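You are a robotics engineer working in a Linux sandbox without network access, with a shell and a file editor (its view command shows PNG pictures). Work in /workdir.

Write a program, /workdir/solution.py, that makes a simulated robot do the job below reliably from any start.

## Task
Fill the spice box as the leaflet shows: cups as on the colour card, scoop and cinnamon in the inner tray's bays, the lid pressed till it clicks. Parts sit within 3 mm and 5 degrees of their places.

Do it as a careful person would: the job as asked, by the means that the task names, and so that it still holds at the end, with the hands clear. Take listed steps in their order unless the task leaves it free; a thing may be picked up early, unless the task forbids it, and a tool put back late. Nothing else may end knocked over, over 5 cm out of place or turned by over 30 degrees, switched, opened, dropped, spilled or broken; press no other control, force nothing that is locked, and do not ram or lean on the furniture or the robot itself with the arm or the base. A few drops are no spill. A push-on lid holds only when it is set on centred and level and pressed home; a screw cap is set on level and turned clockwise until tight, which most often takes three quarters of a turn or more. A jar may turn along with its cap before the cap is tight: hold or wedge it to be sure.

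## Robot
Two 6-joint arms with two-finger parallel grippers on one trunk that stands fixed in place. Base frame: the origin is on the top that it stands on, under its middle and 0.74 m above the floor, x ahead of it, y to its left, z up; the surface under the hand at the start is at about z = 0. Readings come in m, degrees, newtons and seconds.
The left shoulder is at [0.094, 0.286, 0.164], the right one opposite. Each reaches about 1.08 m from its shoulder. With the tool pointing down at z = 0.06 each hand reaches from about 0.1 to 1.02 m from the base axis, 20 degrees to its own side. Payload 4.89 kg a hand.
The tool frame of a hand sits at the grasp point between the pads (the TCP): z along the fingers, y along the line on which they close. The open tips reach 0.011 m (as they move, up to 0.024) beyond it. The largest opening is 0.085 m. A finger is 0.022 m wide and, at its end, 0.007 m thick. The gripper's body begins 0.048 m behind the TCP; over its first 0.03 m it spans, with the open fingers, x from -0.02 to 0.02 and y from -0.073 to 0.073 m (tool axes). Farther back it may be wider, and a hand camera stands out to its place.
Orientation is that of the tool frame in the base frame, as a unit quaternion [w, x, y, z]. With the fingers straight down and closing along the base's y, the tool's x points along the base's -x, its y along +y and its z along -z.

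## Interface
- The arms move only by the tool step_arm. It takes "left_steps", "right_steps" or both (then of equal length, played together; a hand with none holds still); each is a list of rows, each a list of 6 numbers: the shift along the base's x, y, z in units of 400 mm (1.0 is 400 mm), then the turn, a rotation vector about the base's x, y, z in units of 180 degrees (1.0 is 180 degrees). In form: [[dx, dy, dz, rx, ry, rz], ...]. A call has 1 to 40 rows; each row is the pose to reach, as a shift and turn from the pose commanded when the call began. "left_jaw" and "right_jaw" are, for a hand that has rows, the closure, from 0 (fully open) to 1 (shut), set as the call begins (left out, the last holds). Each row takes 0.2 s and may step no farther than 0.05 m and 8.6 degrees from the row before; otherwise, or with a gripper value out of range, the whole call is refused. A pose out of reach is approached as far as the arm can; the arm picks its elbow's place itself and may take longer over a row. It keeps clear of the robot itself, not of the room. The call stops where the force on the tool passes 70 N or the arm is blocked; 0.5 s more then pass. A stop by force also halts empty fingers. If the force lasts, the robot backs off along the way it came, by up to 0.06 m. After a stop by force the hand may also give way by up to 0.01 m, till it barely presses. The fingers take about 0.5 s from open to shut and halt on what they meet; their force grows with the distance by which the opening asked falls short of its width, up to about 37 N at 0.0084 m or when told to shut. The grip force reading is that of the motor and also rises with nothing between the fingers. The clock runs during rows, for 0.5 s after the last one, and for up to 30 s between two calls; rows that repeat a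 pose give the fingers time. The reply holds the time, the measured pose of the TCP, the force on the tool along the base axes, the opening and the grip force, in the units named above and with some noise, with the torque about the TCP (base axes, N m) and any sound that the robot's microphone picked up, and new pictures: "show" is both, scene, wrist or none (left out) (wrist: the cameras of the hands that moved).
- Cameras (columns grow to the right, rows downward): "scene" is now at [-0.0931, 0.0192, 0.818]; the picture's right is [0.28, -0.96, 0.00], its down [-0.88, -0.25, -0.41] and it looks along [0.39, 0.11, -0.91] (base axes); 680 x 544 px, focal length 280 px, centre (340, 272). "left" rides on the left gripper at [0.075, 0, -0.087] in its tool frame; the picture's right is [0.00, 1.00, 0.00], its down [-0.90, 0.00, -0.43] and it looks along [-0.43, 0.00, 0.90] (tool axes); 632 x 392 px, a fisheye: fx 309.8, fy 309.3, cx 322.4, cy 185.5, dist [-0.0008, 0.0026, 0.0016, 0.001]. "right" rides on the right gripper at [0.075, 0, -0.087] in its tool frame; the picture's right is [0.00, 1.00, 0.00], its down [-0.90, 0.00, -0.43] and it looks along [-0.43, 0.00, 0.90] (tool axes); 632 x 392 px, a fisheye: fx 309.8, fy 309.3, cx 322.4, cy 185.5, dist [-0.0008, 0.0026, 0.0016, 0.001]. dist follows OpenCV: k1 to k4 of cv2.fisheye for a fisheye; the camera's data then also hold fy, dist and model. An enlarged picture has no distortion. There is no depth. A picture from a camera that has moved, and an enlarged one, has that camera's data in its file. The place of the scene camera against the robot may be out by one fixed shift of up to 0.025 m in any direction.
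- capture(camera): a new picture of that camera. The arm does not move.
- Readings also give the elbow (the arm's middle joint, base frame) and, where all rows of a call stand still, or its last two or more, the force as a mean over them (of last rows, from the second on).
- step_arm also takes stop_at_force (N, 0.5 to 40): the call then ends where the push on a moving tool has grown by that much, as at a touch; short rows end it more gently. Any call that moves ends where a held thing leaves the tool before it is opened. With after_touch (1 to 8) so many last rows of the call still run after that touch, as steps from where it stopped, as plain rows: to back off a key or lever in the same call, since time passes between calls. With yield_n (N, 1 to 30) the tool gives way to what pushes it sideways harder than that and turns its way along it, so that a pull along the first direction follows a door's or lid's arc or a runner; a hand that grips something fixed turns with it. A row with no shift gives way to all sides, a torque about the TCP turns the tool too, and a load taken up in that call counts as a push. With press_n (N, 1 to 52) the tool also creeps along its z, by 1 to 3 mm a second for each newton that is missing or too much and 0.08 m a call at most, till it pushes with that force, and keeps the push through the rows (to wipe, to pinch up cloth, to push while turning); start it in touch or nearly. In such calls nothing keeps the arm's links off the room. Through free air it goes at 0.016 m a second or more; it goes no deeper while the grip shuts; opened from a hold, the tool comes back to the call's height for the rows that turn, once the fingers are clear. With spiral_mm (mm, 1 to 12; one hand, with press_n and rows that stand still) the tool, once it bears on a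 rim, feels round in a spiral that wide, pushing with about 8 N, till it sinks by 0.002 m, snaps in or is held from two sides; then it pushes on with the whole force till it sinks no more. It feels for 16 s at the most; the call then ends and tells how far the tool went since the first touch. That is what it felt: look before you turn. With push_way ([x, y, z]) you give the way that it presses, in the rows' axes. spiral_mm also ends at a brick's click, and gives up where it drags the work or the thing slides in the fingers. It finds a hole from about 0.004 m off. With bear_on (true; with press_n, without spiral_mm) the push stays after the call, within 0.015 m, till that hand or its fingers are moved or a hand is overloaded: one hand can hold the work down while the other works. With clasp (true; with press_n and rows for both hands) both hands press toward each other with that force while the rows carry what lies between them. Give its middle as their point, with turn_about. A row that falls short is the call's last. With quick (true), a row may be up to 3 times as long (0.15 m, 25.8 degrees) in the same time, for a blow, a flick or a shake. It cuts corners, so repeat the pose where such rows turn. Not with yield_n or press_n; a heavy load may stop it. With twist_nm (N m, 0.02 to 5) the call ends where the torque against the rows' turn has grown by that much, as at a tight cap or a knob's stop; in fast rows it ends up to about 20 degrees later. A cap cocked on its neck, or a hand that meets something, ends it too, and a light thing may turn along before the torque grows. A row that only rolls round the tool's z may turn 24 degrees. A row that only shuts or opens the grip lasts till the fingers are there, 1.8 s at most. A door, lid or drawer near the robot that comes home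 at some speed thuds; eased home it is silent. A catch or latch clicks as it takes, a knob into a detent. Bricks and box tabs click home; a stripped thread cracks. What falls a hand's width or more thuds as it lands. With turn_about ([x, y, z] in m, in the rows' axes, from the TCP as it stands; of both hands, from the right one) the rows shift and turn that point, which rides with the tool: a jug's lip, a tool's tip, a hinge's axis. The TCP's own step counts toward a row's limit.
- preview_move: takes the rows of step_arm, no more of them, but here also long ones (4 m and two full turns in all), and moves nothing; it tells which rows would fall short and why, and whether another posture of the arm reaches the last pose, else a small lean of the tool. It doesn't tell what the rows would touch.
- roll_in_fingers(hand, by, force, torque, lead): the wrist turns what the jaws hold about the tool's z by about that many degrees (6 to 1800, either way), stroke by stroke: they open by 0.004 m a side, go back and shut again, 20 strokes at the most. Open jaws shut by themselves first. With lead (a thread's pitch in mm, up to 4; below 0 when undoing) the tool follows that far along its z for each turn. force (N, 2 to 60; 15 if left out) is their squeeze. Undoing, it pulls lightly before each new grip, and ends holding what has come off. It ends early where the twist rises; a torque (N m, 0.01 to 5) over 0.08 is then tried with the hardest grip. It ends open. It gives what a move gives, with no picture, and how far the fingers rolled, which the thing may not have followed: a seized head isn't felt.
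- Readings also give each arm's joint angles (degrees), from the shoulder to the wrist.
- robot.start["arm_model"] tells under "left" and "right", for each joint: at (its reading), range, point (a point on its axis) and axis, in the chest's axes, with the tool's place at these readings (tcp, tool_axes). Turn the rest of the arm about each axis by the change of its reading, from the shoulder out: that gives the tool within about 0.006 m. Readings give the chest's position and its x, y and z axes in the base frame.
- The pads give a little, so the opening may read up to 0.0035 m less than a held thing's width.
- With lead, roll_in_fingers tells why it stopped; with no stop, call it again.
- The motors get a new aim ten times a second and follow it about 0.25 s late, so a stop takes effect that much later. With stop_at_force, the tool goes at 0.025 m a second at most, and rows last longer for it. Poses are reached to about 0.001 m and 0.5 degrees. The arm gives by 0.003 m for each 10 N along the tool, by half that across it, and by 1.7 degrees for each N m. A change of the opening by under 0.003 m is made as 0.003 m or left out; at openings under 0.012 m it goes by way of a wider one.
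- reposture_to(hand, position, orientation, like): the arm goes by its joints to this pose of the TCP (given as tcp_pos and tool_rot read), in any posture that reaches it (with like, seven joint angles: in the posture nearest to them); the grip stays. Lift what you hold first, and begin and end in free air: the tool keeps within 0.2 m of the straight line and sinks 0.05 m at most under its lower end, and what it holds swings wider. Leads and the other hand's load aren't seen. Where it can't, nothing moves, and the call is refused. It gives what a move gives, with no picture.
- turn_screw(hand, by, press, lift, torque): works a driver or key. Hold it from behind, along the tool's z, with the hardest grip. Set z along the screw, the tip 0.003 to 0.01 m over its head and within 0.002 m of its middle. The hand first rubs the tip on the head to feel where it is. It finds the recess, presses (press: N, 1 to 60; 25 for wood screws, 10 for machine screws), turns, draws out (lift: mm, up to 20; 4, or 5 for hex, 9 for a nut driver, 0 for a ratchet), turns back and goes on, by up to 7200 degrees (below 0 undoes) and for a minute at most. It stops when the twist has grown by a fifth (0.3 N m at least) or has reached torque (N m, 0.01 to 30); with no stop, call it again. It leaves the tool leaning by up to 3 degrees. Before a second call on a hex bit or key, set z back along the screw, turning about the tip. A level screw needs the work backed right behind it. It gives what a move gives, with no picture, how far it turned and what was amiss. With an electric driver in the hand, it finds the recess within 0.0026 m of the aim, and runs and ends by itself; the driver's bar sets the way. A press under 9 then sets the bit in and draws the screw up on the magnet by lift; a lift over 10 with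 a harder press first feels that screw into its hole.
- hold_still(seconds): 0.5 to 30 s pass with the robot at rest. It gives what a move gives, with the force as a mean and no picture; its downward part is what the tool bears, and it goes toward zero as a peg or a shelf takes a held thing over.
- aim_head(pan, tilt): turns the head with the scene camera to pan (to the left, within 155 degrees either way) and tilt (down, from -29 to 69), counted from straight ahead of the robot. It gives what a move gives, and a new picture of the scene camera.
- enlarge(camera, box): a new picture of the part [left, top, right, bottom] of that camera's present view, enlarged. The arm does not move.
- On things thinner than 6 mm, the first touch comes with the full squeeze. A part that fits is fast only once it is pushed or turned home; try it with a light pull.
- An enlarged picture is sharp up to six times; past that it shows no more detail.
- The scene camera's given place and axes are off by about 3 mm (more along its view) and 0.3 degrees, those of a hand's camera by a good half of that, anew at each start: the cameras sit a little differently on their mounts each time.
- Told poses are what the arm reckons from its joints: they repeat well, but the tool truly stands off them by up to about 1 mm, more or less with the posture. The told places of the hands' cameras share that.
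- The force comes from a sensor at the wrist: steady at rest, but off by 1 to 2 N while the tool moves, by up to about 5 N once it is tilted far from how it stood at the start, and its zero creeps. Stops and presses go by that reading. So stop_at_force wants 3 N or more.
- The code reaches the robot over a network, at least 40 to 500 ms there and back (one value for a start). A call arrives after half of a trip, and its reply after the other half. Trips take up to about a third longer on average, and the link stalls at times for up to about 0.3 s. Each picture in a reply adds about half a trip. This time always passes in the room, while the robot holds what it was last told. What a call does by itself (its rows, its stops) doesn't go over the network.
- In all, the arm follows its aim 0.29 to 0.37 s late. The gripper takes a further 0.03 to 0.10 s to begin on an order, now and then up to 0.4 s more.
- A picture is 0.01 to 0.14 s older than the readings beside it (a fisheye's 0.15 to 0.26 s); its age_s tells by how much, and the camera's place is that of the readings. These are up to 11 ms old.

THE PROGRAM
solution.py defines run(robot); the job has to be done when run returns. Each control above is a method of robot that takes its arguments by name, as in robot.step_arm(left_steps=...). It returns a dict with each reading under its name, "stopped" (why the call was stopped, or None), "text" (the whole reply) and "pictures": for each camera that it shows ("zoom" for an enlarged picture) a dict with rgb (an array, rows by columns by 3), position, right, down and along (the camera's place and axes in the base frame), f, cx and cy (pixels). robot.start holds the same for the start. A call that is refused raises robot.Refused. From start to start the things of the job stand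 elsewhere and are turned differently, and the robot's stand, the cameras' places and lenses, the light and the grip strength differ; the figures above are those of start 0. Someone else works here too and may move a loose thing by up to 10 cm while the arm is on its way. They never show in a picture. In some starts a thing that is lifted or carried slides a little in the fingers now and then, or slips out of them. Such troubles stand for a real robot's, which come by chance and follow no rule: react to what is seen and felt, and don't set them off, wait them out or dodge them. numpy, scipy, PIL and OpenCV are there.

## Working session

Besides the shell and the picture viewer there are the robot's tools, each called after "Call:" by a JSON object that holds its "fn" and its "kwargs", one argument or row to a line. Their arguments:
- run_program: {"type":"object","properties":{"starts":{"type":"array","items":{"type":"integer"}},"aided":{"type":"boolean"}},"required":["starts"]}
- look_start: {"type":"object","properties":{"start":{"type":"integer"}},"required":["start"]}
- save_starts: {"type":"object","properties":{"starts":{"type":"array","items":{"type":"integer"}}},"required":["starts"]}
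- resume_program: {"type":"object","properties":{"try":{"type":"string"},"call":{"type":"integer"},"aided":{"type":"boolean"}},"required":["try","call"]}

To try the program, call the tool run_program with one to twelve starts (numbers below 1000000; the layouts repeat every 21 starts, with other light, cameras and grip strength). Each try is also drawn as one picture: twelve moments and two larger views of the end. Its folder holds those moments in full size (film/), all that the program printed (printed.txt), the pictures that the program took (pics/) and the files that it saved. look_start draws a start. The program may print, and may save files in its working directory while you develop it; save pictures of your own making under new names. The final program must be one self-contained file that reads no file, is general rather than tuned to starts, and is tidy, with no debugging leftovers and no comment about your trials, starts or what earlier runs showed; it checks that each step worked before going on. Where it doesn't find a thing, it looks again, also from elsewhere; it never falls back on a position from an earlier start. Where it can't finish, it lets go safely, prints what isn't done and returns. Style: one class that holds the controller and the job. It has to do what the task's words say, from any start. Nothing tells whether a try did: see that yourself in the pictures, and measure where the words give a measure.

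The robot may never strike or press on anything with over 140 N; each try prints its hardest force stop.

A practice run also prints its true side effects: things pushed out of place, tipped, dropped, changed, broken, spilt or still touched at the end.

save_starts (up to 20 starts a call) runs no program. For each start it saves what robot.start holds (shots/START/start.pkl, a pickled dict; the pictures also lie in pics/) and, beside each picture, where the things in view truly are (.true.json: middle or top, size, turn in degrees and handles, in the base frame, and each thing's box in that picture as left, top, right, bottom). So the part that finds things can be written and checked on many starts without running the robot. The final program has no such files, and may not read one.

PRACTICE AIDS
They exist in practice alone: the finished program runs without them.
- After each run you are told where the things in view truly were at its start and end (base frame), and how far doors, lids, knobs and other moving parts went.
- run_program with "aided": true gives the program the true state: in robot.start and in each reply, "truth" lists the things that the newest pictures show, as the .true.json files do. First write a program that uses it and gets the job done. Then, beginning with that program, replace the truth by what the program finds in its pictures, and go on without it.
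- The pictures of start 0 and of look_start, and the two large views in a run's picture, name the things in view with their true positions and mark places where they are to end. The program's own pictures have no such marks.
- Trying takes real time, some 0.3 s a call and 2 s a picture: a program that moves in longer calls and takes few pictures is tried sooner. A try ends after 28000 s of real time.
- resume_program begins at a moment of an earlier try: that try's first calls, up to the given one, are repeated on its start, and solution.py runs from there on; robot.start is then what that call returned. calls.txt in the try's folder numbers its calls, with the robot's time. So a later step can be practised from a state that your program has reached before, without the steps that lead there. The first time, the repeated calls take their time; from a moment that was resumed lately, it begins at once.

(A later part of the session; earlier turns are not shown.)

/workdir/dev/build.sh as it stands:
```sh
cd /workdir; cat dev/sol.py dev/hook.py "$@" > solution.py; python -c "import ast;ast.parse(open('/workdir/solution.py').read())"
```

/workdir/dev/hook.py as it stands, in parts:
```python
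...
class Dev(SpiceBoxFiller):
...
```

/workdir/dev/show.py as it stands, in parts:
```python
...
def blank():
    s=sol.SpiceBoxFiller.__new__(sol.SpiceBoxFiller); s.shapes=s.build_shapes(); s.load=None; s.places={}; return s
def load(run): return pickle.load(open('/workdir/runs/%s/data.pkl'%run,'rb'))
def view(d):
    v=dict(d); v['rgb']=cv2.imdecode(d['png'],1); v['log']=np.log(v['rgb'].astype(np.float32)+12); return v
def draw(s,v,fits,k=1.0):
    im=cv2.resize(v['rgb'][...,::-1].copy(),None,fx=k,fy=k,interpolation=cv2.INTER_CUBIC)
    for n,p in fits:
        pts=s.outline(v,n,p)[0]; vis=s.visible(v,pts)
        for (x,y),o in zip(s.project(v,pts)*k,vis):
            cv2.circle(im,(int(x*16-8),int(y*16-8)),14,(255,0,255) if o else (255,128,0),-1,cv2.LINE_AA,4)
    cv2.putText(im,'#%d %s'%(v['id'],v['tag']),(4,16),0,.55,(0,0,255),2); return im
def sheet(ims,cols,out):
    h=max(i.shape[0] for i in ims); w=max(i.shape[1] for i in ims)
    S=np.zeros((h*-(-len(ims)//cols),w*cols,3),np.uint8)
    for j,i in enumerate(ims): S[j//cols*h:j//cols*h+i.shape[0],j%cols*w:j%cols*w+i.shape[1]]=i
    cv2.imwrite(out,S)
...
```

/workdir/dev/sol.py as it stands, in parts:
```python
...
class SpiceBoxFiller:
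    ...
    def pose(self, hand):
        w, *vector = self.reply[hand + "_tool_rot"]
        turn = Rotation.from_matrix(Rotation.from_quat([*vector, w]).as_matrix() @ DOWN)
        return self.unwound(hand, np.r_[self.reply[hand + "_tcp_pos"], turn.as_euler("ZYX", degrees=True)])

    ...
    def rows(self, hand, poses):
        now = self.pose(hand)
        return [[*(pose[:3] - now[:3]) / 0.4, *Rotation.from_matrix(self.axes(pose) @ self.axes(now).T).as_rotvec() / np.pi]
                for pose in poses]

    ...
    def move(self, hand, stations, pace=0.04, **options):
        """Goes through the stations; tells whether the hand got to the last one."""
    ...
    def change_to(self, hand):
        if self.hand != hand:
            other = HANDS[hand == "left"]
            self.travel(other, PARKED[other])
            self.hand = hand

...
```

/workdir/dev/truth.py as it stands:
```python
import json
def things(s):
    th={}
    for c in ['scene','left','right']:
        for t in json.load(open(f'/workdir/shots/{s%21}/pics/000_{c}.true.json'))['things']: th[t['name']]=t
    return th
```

View /workdir/pics/a.png

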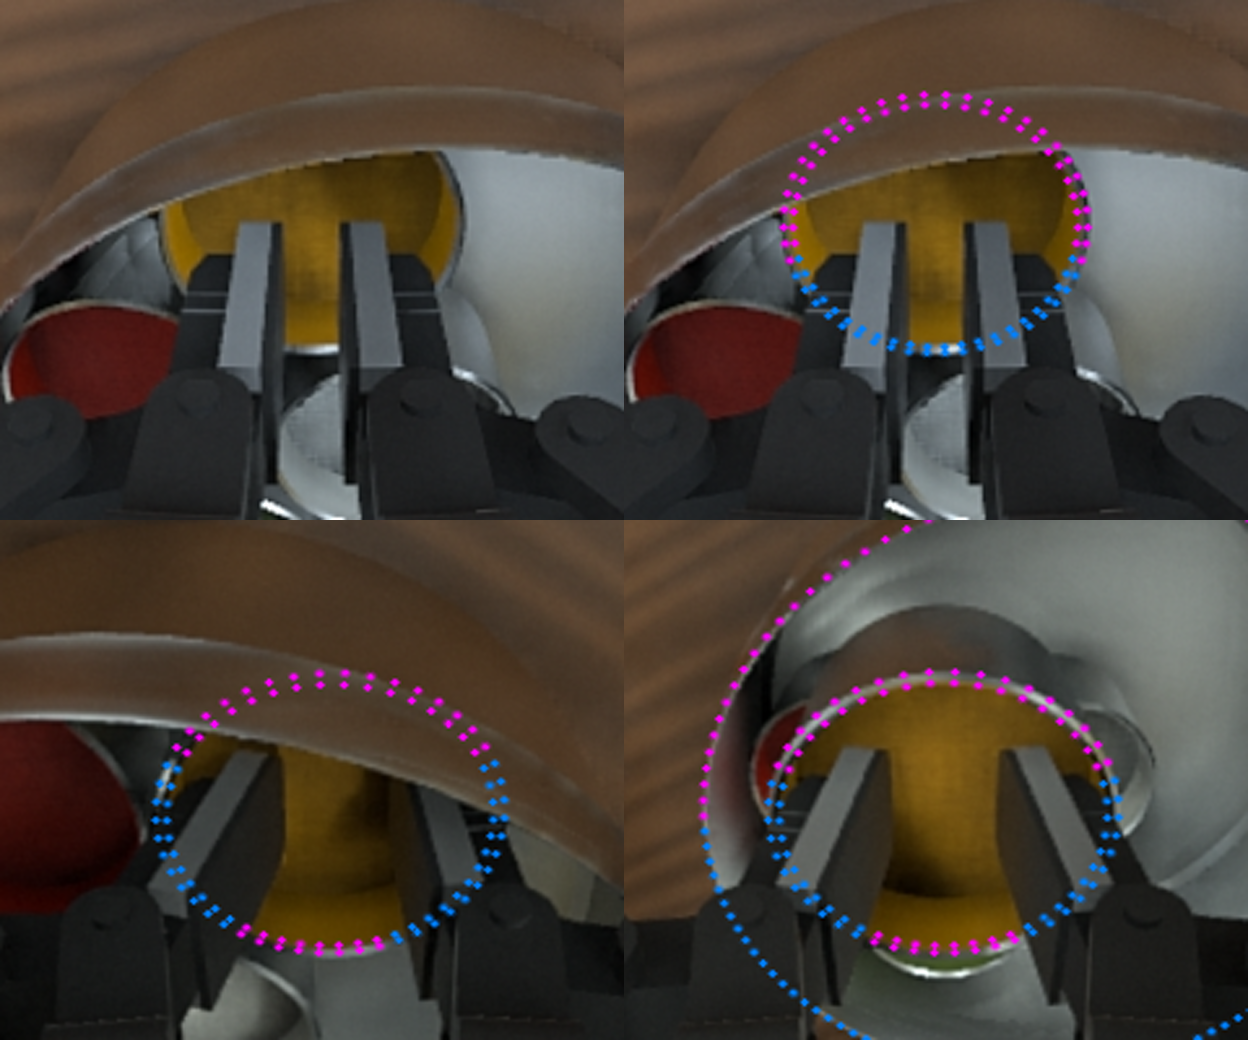

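View /workdir/runs/017_start2/film.png

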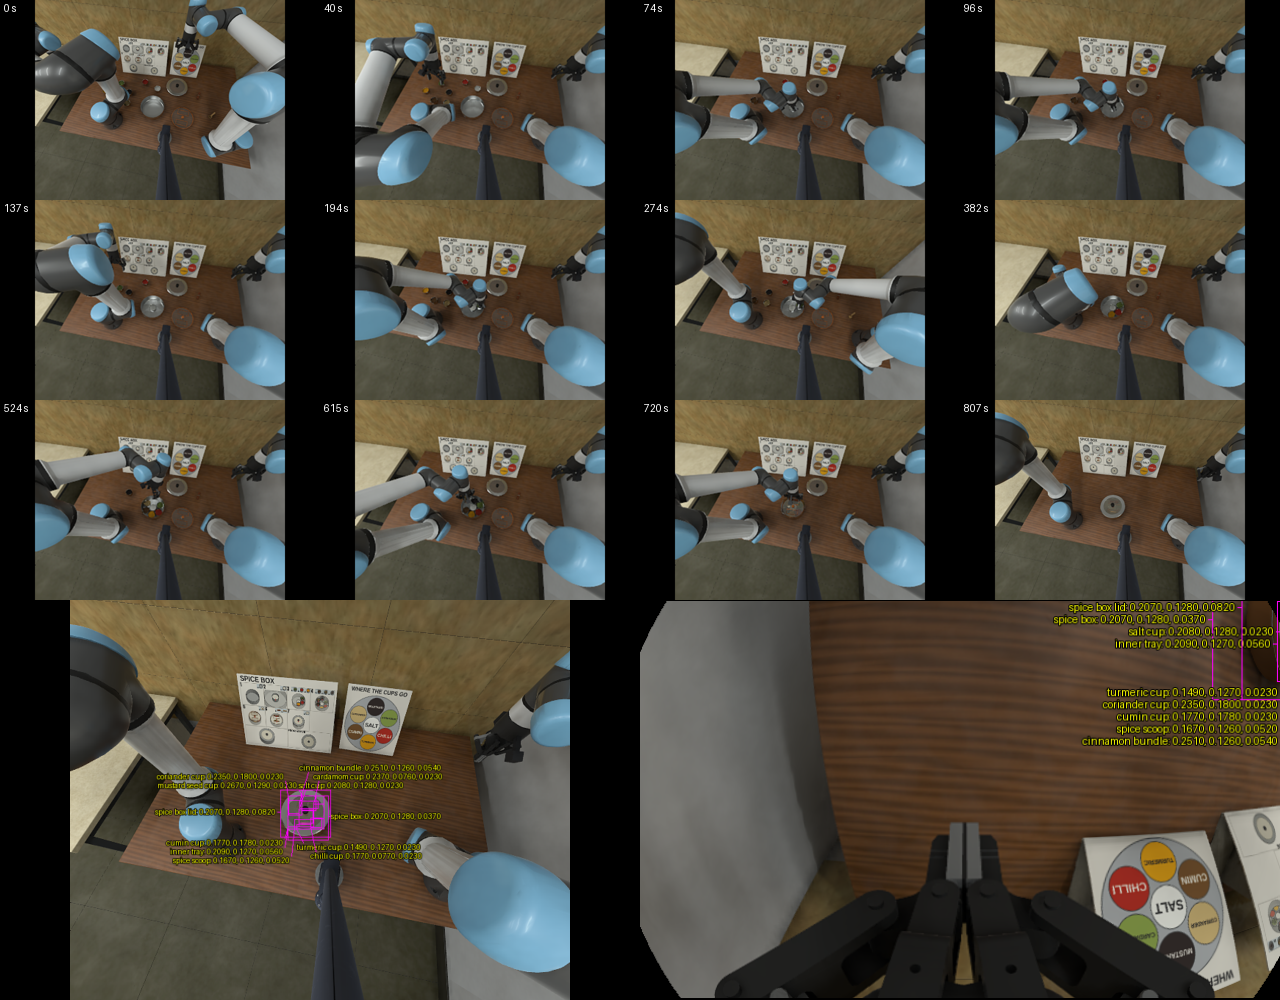

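```bash
cd /workdir; sed -n '/PICK tray/,$p' runs/017_start2/printed.txt | cut -c1-160 | head -50; cat start0/pics/000_scene.true.json 2>/dev/null | head -c 600; python - <<'E'
import json
t=json.load(open('/workdir/shots/0/pics/000_scene.true.json')) 
print(json.dumps(t)[:1200])
E
```

```text
 561  678.3 PICK tray left w 0.021 [0.1775 -0.1153 0.0353 -60 0]
 563  681.5   fit #160 pick tray [0.1758 -0.1176 0.0002 85 0] q 0.92 d(-1.7 -2.3 0.2 -0.1 0.0 -0.0) err(-0.2 -0.6 0.2 0.3deg) col 1.2
 567  687.4   fit #161 pick tray [0.1751 -0.1177 0.0005 85 0] q 0.85 d(-0.7 -0.1 0.5 0.1 0.0 -0.0) err(0.1 -0.7 0.5 0.5deg) col 1.2
 567  687.4   picked True w 0.0207 dz -0.3
 567  687.4   to [0.2080 0.1260 0.0773 -55 0] 
 570  692.1   fit #162 check_load tray [0.2080 0.1257 0.0905 90 0] q 0.76 d(-0.2 0.3 1.0 -0.1 0.0 0.0) err(-0.0 -0.3 1.5 -0.0deg) col 0.9
 573  696.1   STOP stopped in row 5 (left hand): the force on the tool changed by as much as w [0.2089, 0.1259, 0.0769] [0.2, -0.1, 1.1] 0.0207
 573  698.0   let go [0.2089 0.1259 0.0769 -56 -0] F [0.2, -0.1, 1.1] w 0.0207
 579  702.9   fit #164 inspect box [0.2085 0.1257 -0.0000 -0 0] q 0.72 d(0.5 -0.3 -0.0 -0.0 0.0 0.0) err(1.5 -1.3 -0.0) col 4.6
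 579  702.9   fit #164 inspect tray [0.2094 0.1248 0.0417 90 -0] q 0.97 d(0.9 -0.9 -0.3 -0.1 -0.0 0.0) err(1.4 -1.2 -0.3 -0.1deg) col 1.5
 579  702.9   inspect tray(0.9 -0.9 -0.1d)
 581  702.9 PICK cinnamon left w 0.072 [0.4008 -0.2420 0.0220 -106 0]
 583  706.9   fit #165 pick cinnamon [0.3988 -0.2410 0.0003 164 0] q 0.85 d(-2.0 1.0 0.3 -0.2 0.0 0.0) err(0.8 -1.0 0.3 -0.2deg) col 0.7
 587  712.8   fit #166 pick cinnamon [0.3990 -0.2436 0.0001 164 -0] q 0.66 d(0.2 -2.6 0.1 -0.2 -0.0 0.0) err(0.0 -3.6 0.1 -0.4deg) col 1.2
 587  712.8   picked True w 0.072 dz 0.3
 587  712.8   to [0.2516 0.1247 0.0670 -0 0] 
 590  718.7   fit #167 check_load cinnamon [0.2479 0.1231 0.0897 -90 0] q 0.55 d(-3.1 -1.5 0.0 0.2 0.0 -0.0) err(-0.1 -0.9 0.7 0.4deg) col 0.7
 590  718.7   fit #167 place box [0.2080 0.1259 0.0009 -0 -0] q 0.99 d(-0.6 0.3 0.9 0.0 -0.0 -0.0) err(1.0 -1.1 0.9) col 2.6
 593  722.5   STOP stopped in row 6 (left hand): the force on the tool changed by as much as w [0.2522, 0.126, 0.0675] [0.3, 0.0, 1.2] 0.072
 593  724.5   let go [0.2522 0.1260 0.0675 -0 -0] F [0.3, 0.0, 1.2] w 0.072
 600  732.0   fit #169 inspect box [0.2084 0.1260 -0.0001 -0 0] q 0.69 d(0.4 0.0 -0.1 0.0 0.0 0.0) err(1.4 -1.0 -0.1) col 4.9
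 600  732.0   fit #169 inspect cinnamon [0.2520 0.1244 0.0449 -90 -0] q 0.96 d(0.5 -0.6 -0.1 -0.1 -0.0 -0.0) err(1.0 -1.6 -0.1 -0.2deg) col 0.5
 600  732.0   inspect tray(0.7 -0.9 -0.1d) cinn(0.7 -0.6 -0.1d)
 603  738.4 PICK scoop right w 0.074 [0.2424 -0.3514 0.0233 46 15]
 605  741.4   fit #170 pick scoop [0.2380 -0.3515 -0.0001 316 0] q 0.87 d(-2.4 2.1 -0.1 -0.2 0.0 0.0) err(-0.0 -0.5 -0.1 -0.3deg) col 0.5
 609  747.2   fit #171 pick scoop [0.2365 -0.3495 -0.0002 315 0] q 0.69 d(-1.4 2.0 -0.2 -0.6 0.0 0.0) err(-0.5 0.5 -0.2 -0.8deg) col 1.0
 609  747.2   picked True w 0.0739 dz 0.1
 609  747.2   to [0.1699 0.1251 0.0683 -0 15] 
 612  753.6   fit #172 check_load scoop [0.1687 0.1237 0.0904 -92 0] q 0.57 d(1.7 -1.3 0.0 -1.8 0.0 0.0) err(1.7 -0.3 0.4 -3.1deg) col 0.4
 612  753.6   fit #172 place box [0.2094 0.1268 0.0009 -0 0] q 0.61 d(1.0 0.8 0.9 -0.0 0.0 -0.0) err(2.4 -0.2 0.9) col 5.4
 615  757.4   STOP stopped in row 5 (right hand): the force on the tool changed by as much as  [0.169, 0.126, 0.0687] [-0.4, -0.2, 0.7] 0.0739
 615  759.1   let go [0.1690 0.1260 0.0687 3 15] F [-0.4, -0.2, 0.7] w 0.0739
 622  766.7   fit #174 inspect box [0.2080 0.1264 -0.0005 -0 -0] q 0.67 d(-1.4 -0.3 -0.5 -0.0 -0.0 -0.0) err(1.0 -0.6 -0.5) col 5.3
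 622  766.7   fit #174 inspect scoop [0.1654 0.1253 0.0449 -90 -0] q 0.52 d(-1.1 -0.3 -0.1 0.1 -0.0 -0.0) err(-0.6 -0.7 -0.1 -3.0deg) col 0.6
 622  766.7   inspect tray(0.9 -1.0 -0.1d) cinn(0.7 -0.6 -0.0d) scoo(-1.3 -0.2 0.1d)
 624  766.7 PICK lid right w 0.028 [0.4594 -0.0433 0.0447 45 0]
 626  770.4   fit #175 pick lid [0.4567 -0.0436 -0.0002 0 -0] q 1.00 d(-2.7 -0.3 -0.2 0.0 -0.0 0.0) err(0.7 -0.6 -0.2) col 1.1
 630  776.1   fit #176 pick lid [0.4577 -0.0444 -0.0003 0 -0] q 0.98 d(1.0 -0.8 -0.3 -0.0 -0.0 0.0) err(0.7 -0.4 -0.3) col 0.9
 630  776.1   picked True w 0.0277 dz 0.2
 630  776.1   to [0.2080 0.1264 0.1077 45 0] 
 633  781.2   fit #177 check_load lid [0.2075 0.1261 0.0901 1 0] q 0.87 d(0.1 -0.3 -0.2 0.4 -0.0 -0.0) err(0.5 -0.9 0.1) col 1.2
 636  786.1   let go [0.2072 0.1272 0.1079 45 -0] F [0.4, -0.7, -0.9] w 0.0277
 642  791.1   inspect lid(0.3 -0.2)
 645  794.6   STOP stopped in row 5 (right hand): the force on the tool changed by as much as  [0.2083, 0.126, 0.1271] [0.0, -0.2, 1.5] 0.0
 647  798.9   HEARD snap
 648  803.1   SHORT [0.2080 0.1265 0.1700 75 -0] [0.2079 0.1263 0.1548 75 -0]
The spice box is filled and its lid has clicked shut.
END tries {'salt': 5, 'cardamom': 6, 'turmeric': 2, 'cumin': 5, 'coriander': 8, 'mustard': 3, 'lid': 2}
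................................................................................................................................................................
{"time_s": 0.0, "things": [{"name": "spice box", "centre": [0.273, 0.119, 0.037], "size": [0.186, 0.186, 0.074], "yaw": -95.0, "tilt": 0, "foot_top_z": [0.0, 0.074], "box": [306, 233, 367, 296]}, {"name": "salt cup", "centre": [0.455, 0.379, 0.019], "size": [0.056, 0.056, 0.038], "yaw": 13.0, "tilt": 0, "foot_top_z": [0.0, 0.038], "box": [271, 194, 289, 212]}, {"name": "turmeric cup", "centre": [0.439, 0.511, 0.019], "size": [0.056, 0.056, 0.038], "yaw": 155.0, "tilt": 0, "foot_top_z": [0.0, 0.038], "box": [234, 189, 253, 207]}, {"name": "chilli cup", "centre": [0.466, 0.179, 0.019], "size": [0.056, 0.056, 0.038], "yaw": -10.0, "tilt": 0, "foot_top_z": [0.0, 0.038], "box": [328, 204, 344, 223]}, {"name": "cardamom cup", "centre": [0.294, 0.419, 0.019], "size": [0.056, 0.056, 0.038], "yaw": -36.0, "tilt": 0, "foot_top_z": [0.0, 0.038], "box": [241, 228, 261, 248]}, {"name": "mustard seed cup", "centre": [0.466, 0.278, 0.019], "size": [0.056, 0.056, 0.038], "yaw": 59.0, "tilt": 0, "foot_top_z": [0.0, 0.038], "box": [300, 198, 316, 216]}, {"name": "coriander cup", "centre": [0.251, 0.31, 0.019], "size": [0.056, 0.056, 0.038], "yaw": -68.0, "tilt": 0, "foot_top_z": [0.0, 0.038], "box":
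```

```bash
cd /workdir; python - <<'E'
import json,sys
sys.path.insert(0,'dev')
from truth import things
for s in range(20):
    t=things(s); t=t if isinstance(t,dict) else {x['name']:x for x in t}
    print(s,[(n.split()[-1][:4] if n!='spice box' else 'BOX',t[n]['yaw']) for n in ('spice box','spice box lid','inner tray','salt cup') if n in t],t['spice box']['centre'][:2])
import show,cv2
S=show.blank(); ims=[]
for r in ('017_start2','017_start1'):
    D=show.load(r); c=[d for d in D if d['tag']=='calibrate' and d.get('model')!='fisheye'][:3]
    ims+=[cv2.resize(show.view(d)['rgb'][...,::-1],(420,420)) for d in c]
show.sheet(ims,3,'pics/a.png')
E
```

```text
0 [('BOX', -95.0), ('lid', -90.0), ('tray', 11.0), ('cup', 13.0)] [0.273, 0.119]
1 [('BOX', -31.0), ('lid', -90.0), ('tray', 53.0), ('cup', 93.0)] [0.146, 0.198]
2 [('BOX', 168.0), ('lid', -92.0), ('tray', 85.0), ('cup', -56.0)] [0.206, 0.13]
3 [('BOX', -88.0), ('lid', -91.0), ('tray', -85.0), ('cup', 177.0)] [0.286, 0.109]
4 [('BOX', -90.0), ('lid', -94.0), ('tray', 175.0), ('cup', 70.0)] [0.298, 0.1]
5 [('BOX', -90.0), ('lid', -90.0), ('tray', -89.0), ('cup', -34.0)] [0.298, 0.05]
6 [('BOX', -93.0), ('lid', -90.0), ('tray', 89.0), ('cup', 112.0)] [0.273, -0.001]
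7 [('BOX', 174.0), ('lid', -99.0), ('tray', -101.0), ('cup', -162.0)] [0.222, 0.11]
8 [('BOX', 84.0), ('lid', -91.0), ('tray', -13.0), ('cup', 176.0)] [0.204, 0.045]
9 [('BOX', -102.0), ('lid', -90.0), ('tray', -149.0), ('cup', 133.0)] [0.226, 0.012]
10 [('BOX', 76.0), ('lid', -92.0), ('tray', 92.0), ('cup', 27.0)] [0.19, 0.021]
11 [('BOX', -90.0), ('lid', -90.0), ('tray', -79.0), ('cup', 159.0)] [0.298, 0.1]
12 [('BOX', -88.0), ('lid', -90.0), ('tray', -2.0), ('cup', 39.0)] [0.292, 0.077]
13 [('BOX', -94.0), ('lid', -90.0), ('tray', -99.0), ('cup', -130.0)] [0.292, 0.069]
14 [('BOX', -90.0), ('lid', -86.0), ('tray', 58.0), ('cup', -115.0)] [0.298, 0.1]
15 [('BOX', -91.0), ('lid', -90.0), ('tray', 173.0), ('cup', -118.0)] [0.237, 0.152]
16 [('BOX', -101.0), ('lid', -90.0), ('tray', -20.0), ('cup', 26.0)] [0.28, 0.027]
17 [('BOX', 3.0), ('lid', -90.0), ('tray', -97.0), ('cup', 154.0)] [0.217, 0.132]
18 [('BOX', -88.0), ('lid', -90.0), ('tray', 84.0), ('cup', 176.0)] [0.293, -0.004]
19 [('BOX', -166.0), ('lid', -90.0), ('tray', -112.0), ('cup', 130.0)] [0.221, 0.023]
```

View /workdir/pics/a.png

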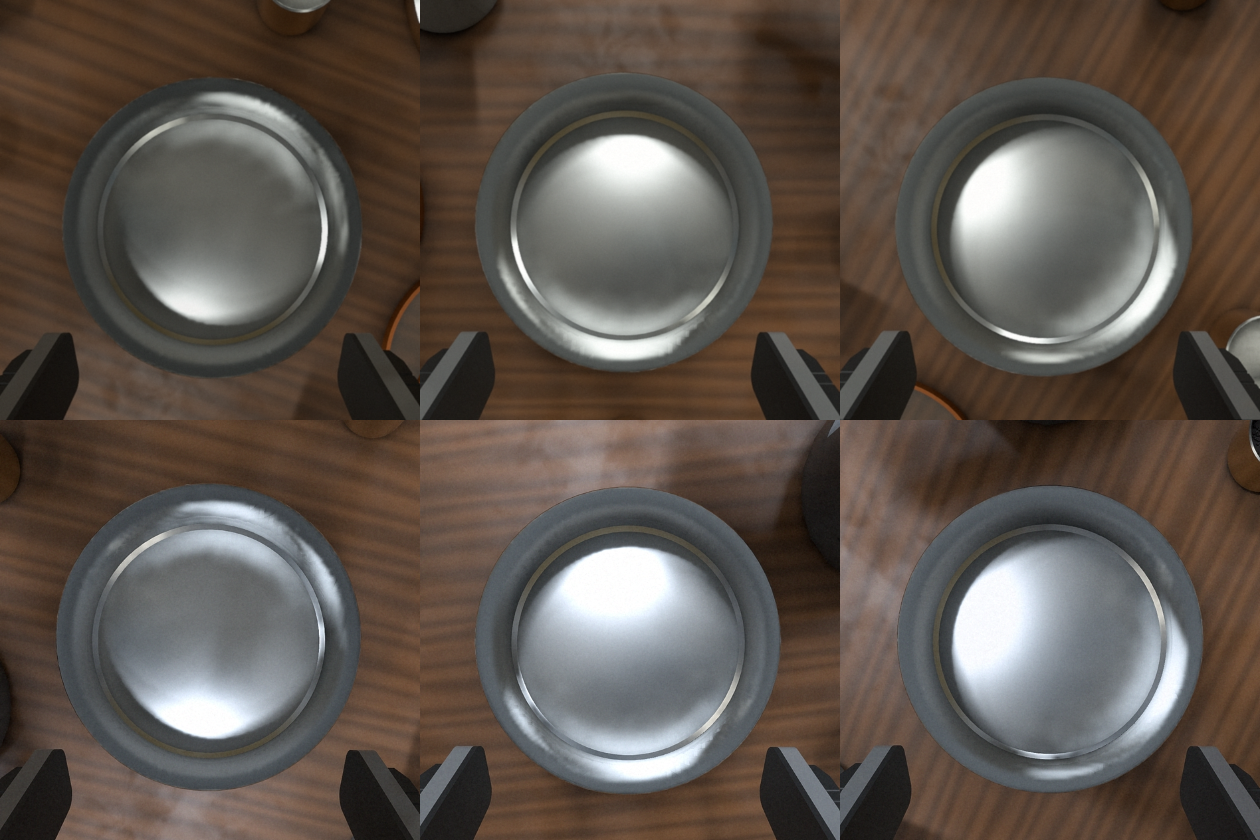

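```bash
cd /workdir; cat > dev/x_track.py <<'E'
def run(robot):
    d=Dev(robot); rng=np.random.default_rng(1); out=[]
    d.change_to('left'); h='left'
    cmd=[d.pose(h)[:3].copy()]
    old=d.step
    def step(hand,rows,opening=None,**o):
        cmd[0]=cmd[0]+np.array(rows[-1][:3])*.4; return old(hand,rows,opening,**o)
    d.step=step
    for i in range(48):
        mode='ABCD'[i%4]
        far=np.array([rng.uniform(.3,.45),rng.uniform(.1,.5),.23,rng.uniform(-60,30),0,0])
        P=np.array([rng.uniform(.22,.34),rng.uniform(0,.16),.23,rng.uniform(-90,30),0,0])
        d.move(h,[far],.045); d.move(h,[P],.028)
        T=P+[*rng.normal(0,.001,2),-.086,0,0,0]; L=[]
        def e(): p=d.pose(h); L.append('(%4.1f %4.1f|%4.1f %4.1f)'%(*(p-T)[:2]*1e3,*(cmd[0]-p[:3])[:2]*1e3))
        up=lambda z:T+[0,0,z,0,0,0]
        e()
        if mode=='A':
            d.move(h,[up(.086)],.01); e(); d.move(h,[up(.008)],.005,stop_at_force=4); e(); d.move(h,[T],.002,stop_at_force=4); e()
        if mode=='B':
            for z,p in((.048,.01),(.025,.005),(.01,.005),(.004,.003),(0,.002)): d.move(h,[up(z)],p,stop_at_force=4); e()
        if mode=='C':
            for z,p in((.048,.01),(.008,.005)): d.move(h,[up(z)],p,stop_at_force=4); e()
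            d.step(h,[[0,0,-.01,0,0,0],[0,0,-.02,0,0,0],[0,0,-.02,0,0,0]],stop_at_force=4); e()
        if mode=='D':
            for z,p in((.048,.01),(.006,.005),(.006,.005),(.006,.005)): d.move(h,[up(z)],p,stop_at_force=4); e()
            d.step(h,[[0,0,-.008,0,0,0],[0,0,-.015,0,0,0],[0,0,-.015,0,0,0]],stop_at_force=4); e()
        out.append(mode+' '+' '.join(L)+' ang %.2f %.2f'%tuple(d.pose(h)[4:]))
    open('log.txt','w').write('\n'.join(sorted(out,key=lambda s:s[0])))
E
sh dev/build.sh dev/x_track.py
```

```text
(no output)
```

Call:
{"fn": "run_program", "kwargs": {
  "starts": [3],
  "aided": true
}}

```text
start 3: the program ran to its end; ended at 686 s after 289 calls; force stops 0; side effects: none; picture: runs/018_start3/film.png
truly, at the start (base frame, m): spice box middle [0.286, 0.109, 0.037], turned -88.0 degrees; salt cup middle [0.372, 0.453, 0.019], turned 177.0 degrees; turmeric cup middle [0.218, 0.413, 0.019], turned 118.0 degrees; chilli cup middle [0.478, 0.461, 0.019], turned 154.0 degrees; cardamom cup middle [0.475, 0.188, 0.019], turned 65.0 degrees; mustard seed cup middle [0.442, 0.327, 0.019], turned -73.0 degrees; coriander cup middle [0.242, 0.309, 0.019], turned 54.0 degrees; cumin cup middle [0.126, 0.27, 0.019], turned -46.0 degrees; inner tray middle [0.167, -0.106, 0.014], turned -85.0 degrees; spice scoop middle [0.093, -0.267, 0.007], turned 4.0 degrees; cinnamon bundle middle [0.374, -0.291, 0.009], turned -83.0 degrees; spice box lid middle [0.455, -0.119, 0.02], turned -91.0 degrees; colour card middle [0.682, -0.085, 0.124], turned -90.0 degrees; spice box leaflet middle [0.649, 0.342, 0.133], turned -92.0 degrees
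truly, at the end (base frame, m): spice box middle [0.286, 0.109, 0.037], turned -88.0 degrees; salt cup middle [0.372, 0.453, 0.019], turned 177.0 degrees; turmeric cup middle [0.218, 0.413, 0.019], turned 118.0 degrees; chilli cup middle [0.478, 0.461, 0.019], turned 154.0 degrees; cardamom cup middle [0.475, 0.188, 0.019], turned 65.0 degrees; mustard seed cup middle [0.442, 0.327, 0.019], turned -73.0 degrees; coriander cup middle [0.242, 0.309, 0.019], turned 54.0 degrees; cumin cup middle [0.126, 0.27, 0.019], turned -46.0 degrees; inner tray middle [0.167, -0.106, 0.014], turned -85.0 degrees; spice scoop middle [0.093, -0.267, 0.007], turned 4.0 degrees; cinnamon bundle middle [0.374, -0.291, 0.009], turned -83.0 degrees; spice box lid middle [0.455, -0.119, 0.02], turned -91.0 degrees; colour card middle [0.682, -0.085, 0.124], turned -90.0 degrees; spice box leaflet middle [0.649, 0.342, 0.133], turned -92.0 degrees
```

```bash
cd /workdir; cat runs/018_start3/log.txt
```

```text
A (-0.5 -0.4| 0.7 -0.0) ( 0.7 -0.1| 0.0  0.1) ( 0.1  0.6|-0.1 -0.6) ( 0.1 -0.3|-0.2 -0.3) ang 0.15 0.07
A ( 1.5 -0.7| 0.3 -0.1) ( 0.2  0.4| 0.2 -0.5) (-0.1  0.2| 0.3 -0.7) (-0.0  0.3| 0.3 -1.0) ang -0.08 -0.33
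A (-0.4 -1.3| 0.4 -1.0) ( 0.3 -0.3| 0.0 -0.7) ( 0.1 -0.5|-0.1 -0.1) (-0.3  0.6| 0.2 -0.7) ang 0.39 -0.15
A (-0.6 -0.6|-0.3 -0.2) (-0.4  0.7| 0.1 -0.9) ( 0.3 -0.2|-0.2 -0.7) (-0.4 -0.2| 0.2 -0.5) ang 0.14 -0.29
A ( 0.1  0.8|-0.2 -1.1) ( 0.2 -0.3|-0.4 -0.8) (-0.2  0.3|-0.2 -1.2) (-0.2  0.3|-0.0 -1.5) ang 0.12 -0.34
A (-0.4 -1.7| 0.2 -0.3) ( 0.4  1.0|-0.2 -1.2) ( 0.1  0.1|-0.3 -1.3) ( 0.2 -0.0|-0.6 -1.2) ang -0.15 -0.31
A (-0.3  1.3|-0.3 -0.4) (-0.2  0.3|-0.1 -0.7) ( 0.2 -0.4|-0.4 -0.3) ( 0.2  0.5|-0.6 -0.8) ang -0.03 -0.11
A ( 2.0 -0.4|-0.9 -0.5) (-0.5  0.0|-0.4 -0.6) ( 0.9 -0.2|-1.2 -0.4) (-0.3  0.5|-0.9 -0.9) ang -0.44 0.16
A ( 0.2 -0.1|-0.3 -0.9) ( 0.2  0.0|-0.5 -1.0) (-0.2 -0.1|-0.3 -0.9) (-0.2 -0.3|-0.1 -0.6) ang -0.19 -0.26
A ( 0.3  0.9|-0.0 -1.1) (-0.3 -0.3| 0.3 -0.8) ( 0.3 -0.0| 0.1 -0.8) ( 0.2 -0.1|-0.1 -0.7) ang 0.05 -0.22
A (-0.3  0.0| 0.5 -0.4) (-0.1  0.3| 0.7 -0.7) ( 0.4  0.0| 0.3 -0.7) ( 0.5  0.2|-0.1 -0.9) ang 0.08 0.09
A (-0.4 -0.3| 0.9 -0.9) (-0.1 -0.2| 1.0 -0.7) ( 0.2  0.1| 0.8 -0.7) ( 0.1 -0.0| 0.6 -0.7) ang -0.34 0.05
B ( 0.8 -0.6| 0.0 -0.7) (-0.1  0.0| 0.1 -0.8) ( 0.1 -0.2| 0.0 -0.6) ( 0.1 -0.3|-0.1 -0.4) (-0.1  0.5| 0.0 -0.9) ( 0.0 -0.6| 0.0 -0.3) ang 0.01 -0.23
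B ( 0.1 -0.7| 0.1 -0.2) ( 0.3  0.5|-0.2 -0.7) (-0.6  0.3| 0.4 -1.0) ( 0.2 -0.4| 0.2 -0.6) ( 0.3 -0.4|-0.1 -0.2) ( 0.1  0.5|-0.1 -0.7) ang 0.14 0.08
B ( 1.2  0.4| 0.5 -0.8) ( 0.3 -0.0| 0.2 -0.7) ( 0.6 -0.0|-0.4 -0.7) (-0.6 -0.2| 0.1 -0.4) ( 0.3  0.1|-0.2 -0.5) (-0.5 -0.1| 0.2 -0.3) ang -0.31 0.41
B (-0.2  0.6| 0.1 -0.9) ( 0.4 -0.3|-0.2 -0.6) ( 0.4 -0.1|-0.6 -0.5) (-0.7 -0.1| 0.2 -0.4) ( 0.3 -0.2|-0.1 -0.2) ( 0.3  0.9|-0.3 -1.1) ang -0.10 0.06
B (-2.2 -0.7| 0.7 -0.1) ( 0.3  0.9| 0.4 -1.1) ( 0.6 -0.3|-0.2 -0.8) (-0.4  0.2| 0.2 -1.0) ( 0.4  0.4|-0.2 -1.4) (-0.5 -1.1| 0.3 -0.3) ang 0.09 0.33
B (-0.7  0.3| 0.4 -0.8) ( 0.5 -0.0|-0.1 -0.8) ( 0.3  0.2|-0.5 -1.0) (-0.6 -0.3| 0.1 -0.7) ( 0.5 -0.0|-0.4 -0.7) ( 0.6 -0.2|-1.0 -0.4) ang -0.26 -0.02
B ( 0.4 -0.6|-0.4 -0.4) ( 0.1  0.5|-0.5 -1.0) ( 0.3 -0.5|-0.9 -0.5) ( 0.1  0.1|-1.0 -0.6) ( 0.2  0.3|-1.3 -0.9) (-0.6  0.2|-0.7 -1.2) ang 0.12 0.46
B (-0.2 -0.6|-0.5 -0.4) (-0.1  0.3|-0.3 -0.7) (-0.0  0.1|-0.3 -0.8) ( 0.3  0.1|-0.6 -0.9) ( 0.3 -0.1|-0.9 -0.8) (-0.8 -0.1|-0.1 -0.7) ang 0.15 -0.33
B ( 0.4  0.6|-0.3 -1.4) ( 0.1 -0.5|-0.4 -0.9) ( 0.1 -0.5|-0.5 -0.4) (-0.0  0.8|-0.5 -1.2) (-0.0 -0.1|-0.5 -1.2) (-0.0  0.0|-0.5 -1.2) ang -0.40 -0.32
B (-0.7 -1.9| 0.6 -0.7) (-0.0  1.2| 0.6 -1.8) ( 0.4 -0.2| 0.2 -1.6) ( 0.2 -0.3| 0.0 -1.3) ( 0.3 -0.4|-0.3 -0.8) (-0.2  0.5|-0.1 -1.3) ang 0.09 -0.14
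B ( 1.3 -1.1| 0.0 -0.8) (-0.5  0.4| 0.6 -1.2) ( 0.5 -0.0| 0.1 -1.2) (-0.2 -0.2| 0.3 -1.0) (-0.1 -0.3| 0.5 -0.6) (-0.0 -0.0| 0.5 -0.6) ang -0.01 -0.26
B (-1.1 -0.3| 0.7 -1.2) ( 0.4 -0.2| 0.3 -1.0) (-0.3 -0.5| 0.6 -0.4) (-0.2  0.3| 0.8 -0.7) ( 0.1  0.2| 0.7 -0.8) ( 0.1  0.2| 0.7 -1.0) ang 0.09 -0.24
C (-1.9 -0.8| 0.5 -0.4) ( 0.0  0.2| 0.5 -0.7) ( 0.3  0.0| 0.1 -0.7) ( 0.2  0.0| 0.2 -0.7) ang 0.15 -0.21
C ( 0.7 -0.6| 0.2 -0.4) (-0.4  0.2| 0.5 -0.5) ( 0.1  0.4| 0.4 -0.9) ( 0.0  0.4| 0.5 -0.9) ang -0.12 0.11
C (-1.0 -0.4| 0.2 -0.1) ( 0.1  0.0| 0.1 -0.1) ( 0.1  0.1|-0.1 -0.3) ( 0.2  0.0|-0.2 -0.2) ang -0.09 0.08
C (-0.0  1.1|-0.0 -0.6) (-0.0  0.1|-0.0 -0.7) ( 0.1  0.0|-0.1 -0.8) ( 0.1 -0.1|-0.1 -0.7) ang 0.22 0.28
C ( 0.8 -1.1| 0.4 -0.8) ( 0.6 -0.3|-0.2 -0.5) ( 0.1  0.4|-0.3 -0.8) ( 0.1  0.4|-0.3 -0.8) ang -0.14 -0.19
C (-1.8 -1.1| 0.1 -0.4) ( 0.4 -0.0|-0.4 -0.4) ( 0.1  0.5|-0.5 -0.9) ( 0.5  0.5|-0.9 -0.9) ang 0.07 -0.15
C (-0.4  0.3|-1.1 -0.5) (-0.2  0.1|-0.8 -0.7) (-0.4  0.2|-0.4 -0.9) (-0.1  0.2|-0.7 -0.9) ang -0.22 -0.23
C ( 0.2  1.7|-0.7 -0.4) (-0.1  0.6|-0.5 -1.1) ( 0.2 -0.1|-0.7 -1.0) (-0.0 -0.2|-0.5 -0.9) ang -0.26 0.01
C (-3.2  1.3| 0.2 -1.3) ( 0.4  0.0|-0.2 -1.3) ( 0.2  0.0|-0.3 -1.3) ( 0.3  0.0|-0.4 -1.3) ang 0.11 -0.02
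C ( 0.2 -0.2| 0.2 -0.7) ( 0.2  0.6|-0.0 -1.3) (-0.2 -0.1| 0.2 -1.2) (-0.2 -0.2| 0.2 -1.1) ang 0.08 0.09
C (-0.0 -1.3| 0.3 -1.1) (-0.3  0.5| 0.6 -1.6) ( 0.1 -0.6| 0.5 -1.1) ( 0.1 -0.9| 0.5 -0.8) ang 0.13 0.10
C (-0.1 -1.5| 0.2 -0.2) (-0.3  0.4| 0.6 -0.7) (-0.4  0.0| 1.0 -0.7) (-0.2  0.1| 0.8 -0.8) ang 0.09 0.21
D ( 0.2 -1.8| 0.3 -1.0) (-0.1 -0.3| 0.4 -0.7) ( 0.5 -0.4|-0.1 -0.2) ( 0.1  0.9|-0.2 -1.1) (-0.8 -0.5| 0.6 -0.6) (-0.7 -0.4| 0.5 -0.7) ang -0.39 0.14
D (-0.6  0.4| 0.4 -0.5) ( 0.1 -0.4| 0.3 -0.2) (-0.0  0.2| 0.3 -0.4) (-0.1  0.3| 0.4 -0.7) ( 0.2 -0.4| 0.2 -0.4) (-0.0 -0.6| 0.4 -0.2) ang -0.16 0.16
D (-0.1 -1.8| 0.6 -0.1) ( 1.0  0.2|-0.4 -0.3) (-0.5  0.0| 0.1 -0.4) ( 0.4  0.2|-0.3 -0.6) ( 0.3  0.2|-0.7 -0.9) (-0.4  0.0| 0.0 -0.7) ang 0.00 -0.16
D ( 0.5  0.4| 0.5 -0.2) ( 0.3  0.1| 0.2 -0.3) ( 0.5  0.0|-0.3 -0.3) (-0.3 -0.1|-0.0 -0.3) (-0.3 -0.1| 0.3 -0.2) (-0.4  0.3| 0.4 -0.6) ang -0.11 0.04
D (-1.6  0.8| 0.1 -0.5) (-0.1  0.5| 0.2 -1.0) (-0.2  0.1| 0.4 -1.1) (-0.2  0.1| 0.5 -1.3) ( 1.0  0.1|-0.5 -1.4) ( 0.9  0.3|-0.4 -1.6) ang 0.13 0.32
D ( 0.4 -0.4|-0.4 -0.5) ( 0.3  0.1|-0.7 -0.6) (-0.2  0.1|-0.6 -0.7) (-0.2  0.1|-0.4 -0.7) (-0.2  0.1|-0.2 -0.8) (-0.2  0.1|-0.2 -0.8) ang -0.34 0.05
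D ( 0.9  0.2|-0.5 -0.7) ( 0.3  0.1|-0.8 -0.7) ( 0.2 -0.0|-1.0 -0.7) (-0.2 -0.2|-0.7 -0.5) (-0.7 -0.0| 0.0 -0.5) ( 0.2 -0.0|-0.9 -0.5) ang -0.34 -0.07
D (-0.3  0.3| 0.1 -1.1) (-0.0  0.2| 0.1 -1.4) (-0.0 -0.6| 0.1 -0.8) (-0.0  0.3| 0.2 -1.2) (-0.1  0.1| 0.3 -1.3) ( 0.1  0.2| 0.1 -1.4) ang -0.21 0.36
D ( 0.7 -0.7|-0.5 -0.7) (-0.2  0.0|-0.3 -0.7) (-0.1  0.0|-0.2 -0.8) (-0.2  0.2| 0.1 -1.0) (-0.2  0.0| 0.3 -1.1) ( 0.3  0.3|-0.2 -1.4) ang -0.46 0.09
D ( 0.5  0.7| 0.4 -0.8) (-0.0  0.5| 0.4 -1.3) ( 0.5 -0.2|-0.1 -1.1) ( 0.5 -0.2|-0.6 -0.9) (-0.7 -0.4| 0.1 -0.5) (-1.1  0.3| 0.5 -1.2) ang -0.34 0.06
D (-0.1 -0.5| 0.7 -1.2) (-0.3 -0.0| 1.0 -1.1) ( 0.2  0.2| 0.9 -1.3) ( 0.1  0.2| 0.8 -1.5) ( 0.5 -0.9| 0.3 -0.6) ( 0.8 -0.8| 0.0 -0.7) ang 0.11 0.00
D (-0.1 -0.9| 0.7 -0.2) (-0.5  0.9| 1.2 -1.1) ( 0.2 -0.1| 0.9 -1.0) ( 0.3 -0.2| 0.6 -0.7) ( 0.4 -0.1| 0.2 -0.6) ( 0.4 -0.0| 0.2 -0.7) ang 0.02 -0.11
```

```bash
cd /workdir; python - <<'E'
import sys; sys.path.insert(0,'dev')
import show,cv2,numpy as np
S=show.blank(); D=show.load('017_start2'); ims=[]
for i in (166,167,171,172):
    v=show.view(D[i]); im=show.draw(S,v,[(f[1],f[4]) for f in v['fits']],2); ims.append(im[240:620,320:952])
v=show.view(D[174]); print(v['rgb'].shape)
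for f in ([],[(f[1],f[4]) for f in v['fits']]):
    k=900/v['rgb'].shape[1]; im=show.draw(S,v,f,k); ims.append(im[134:766,134:766])
S2=np.vstack([np.hstack(ims[i:i+2]) for i in (0,2,4)]); cv2.imwrite('pics/a.png',S2)
E
```

```text
(632, 632, 3)
```

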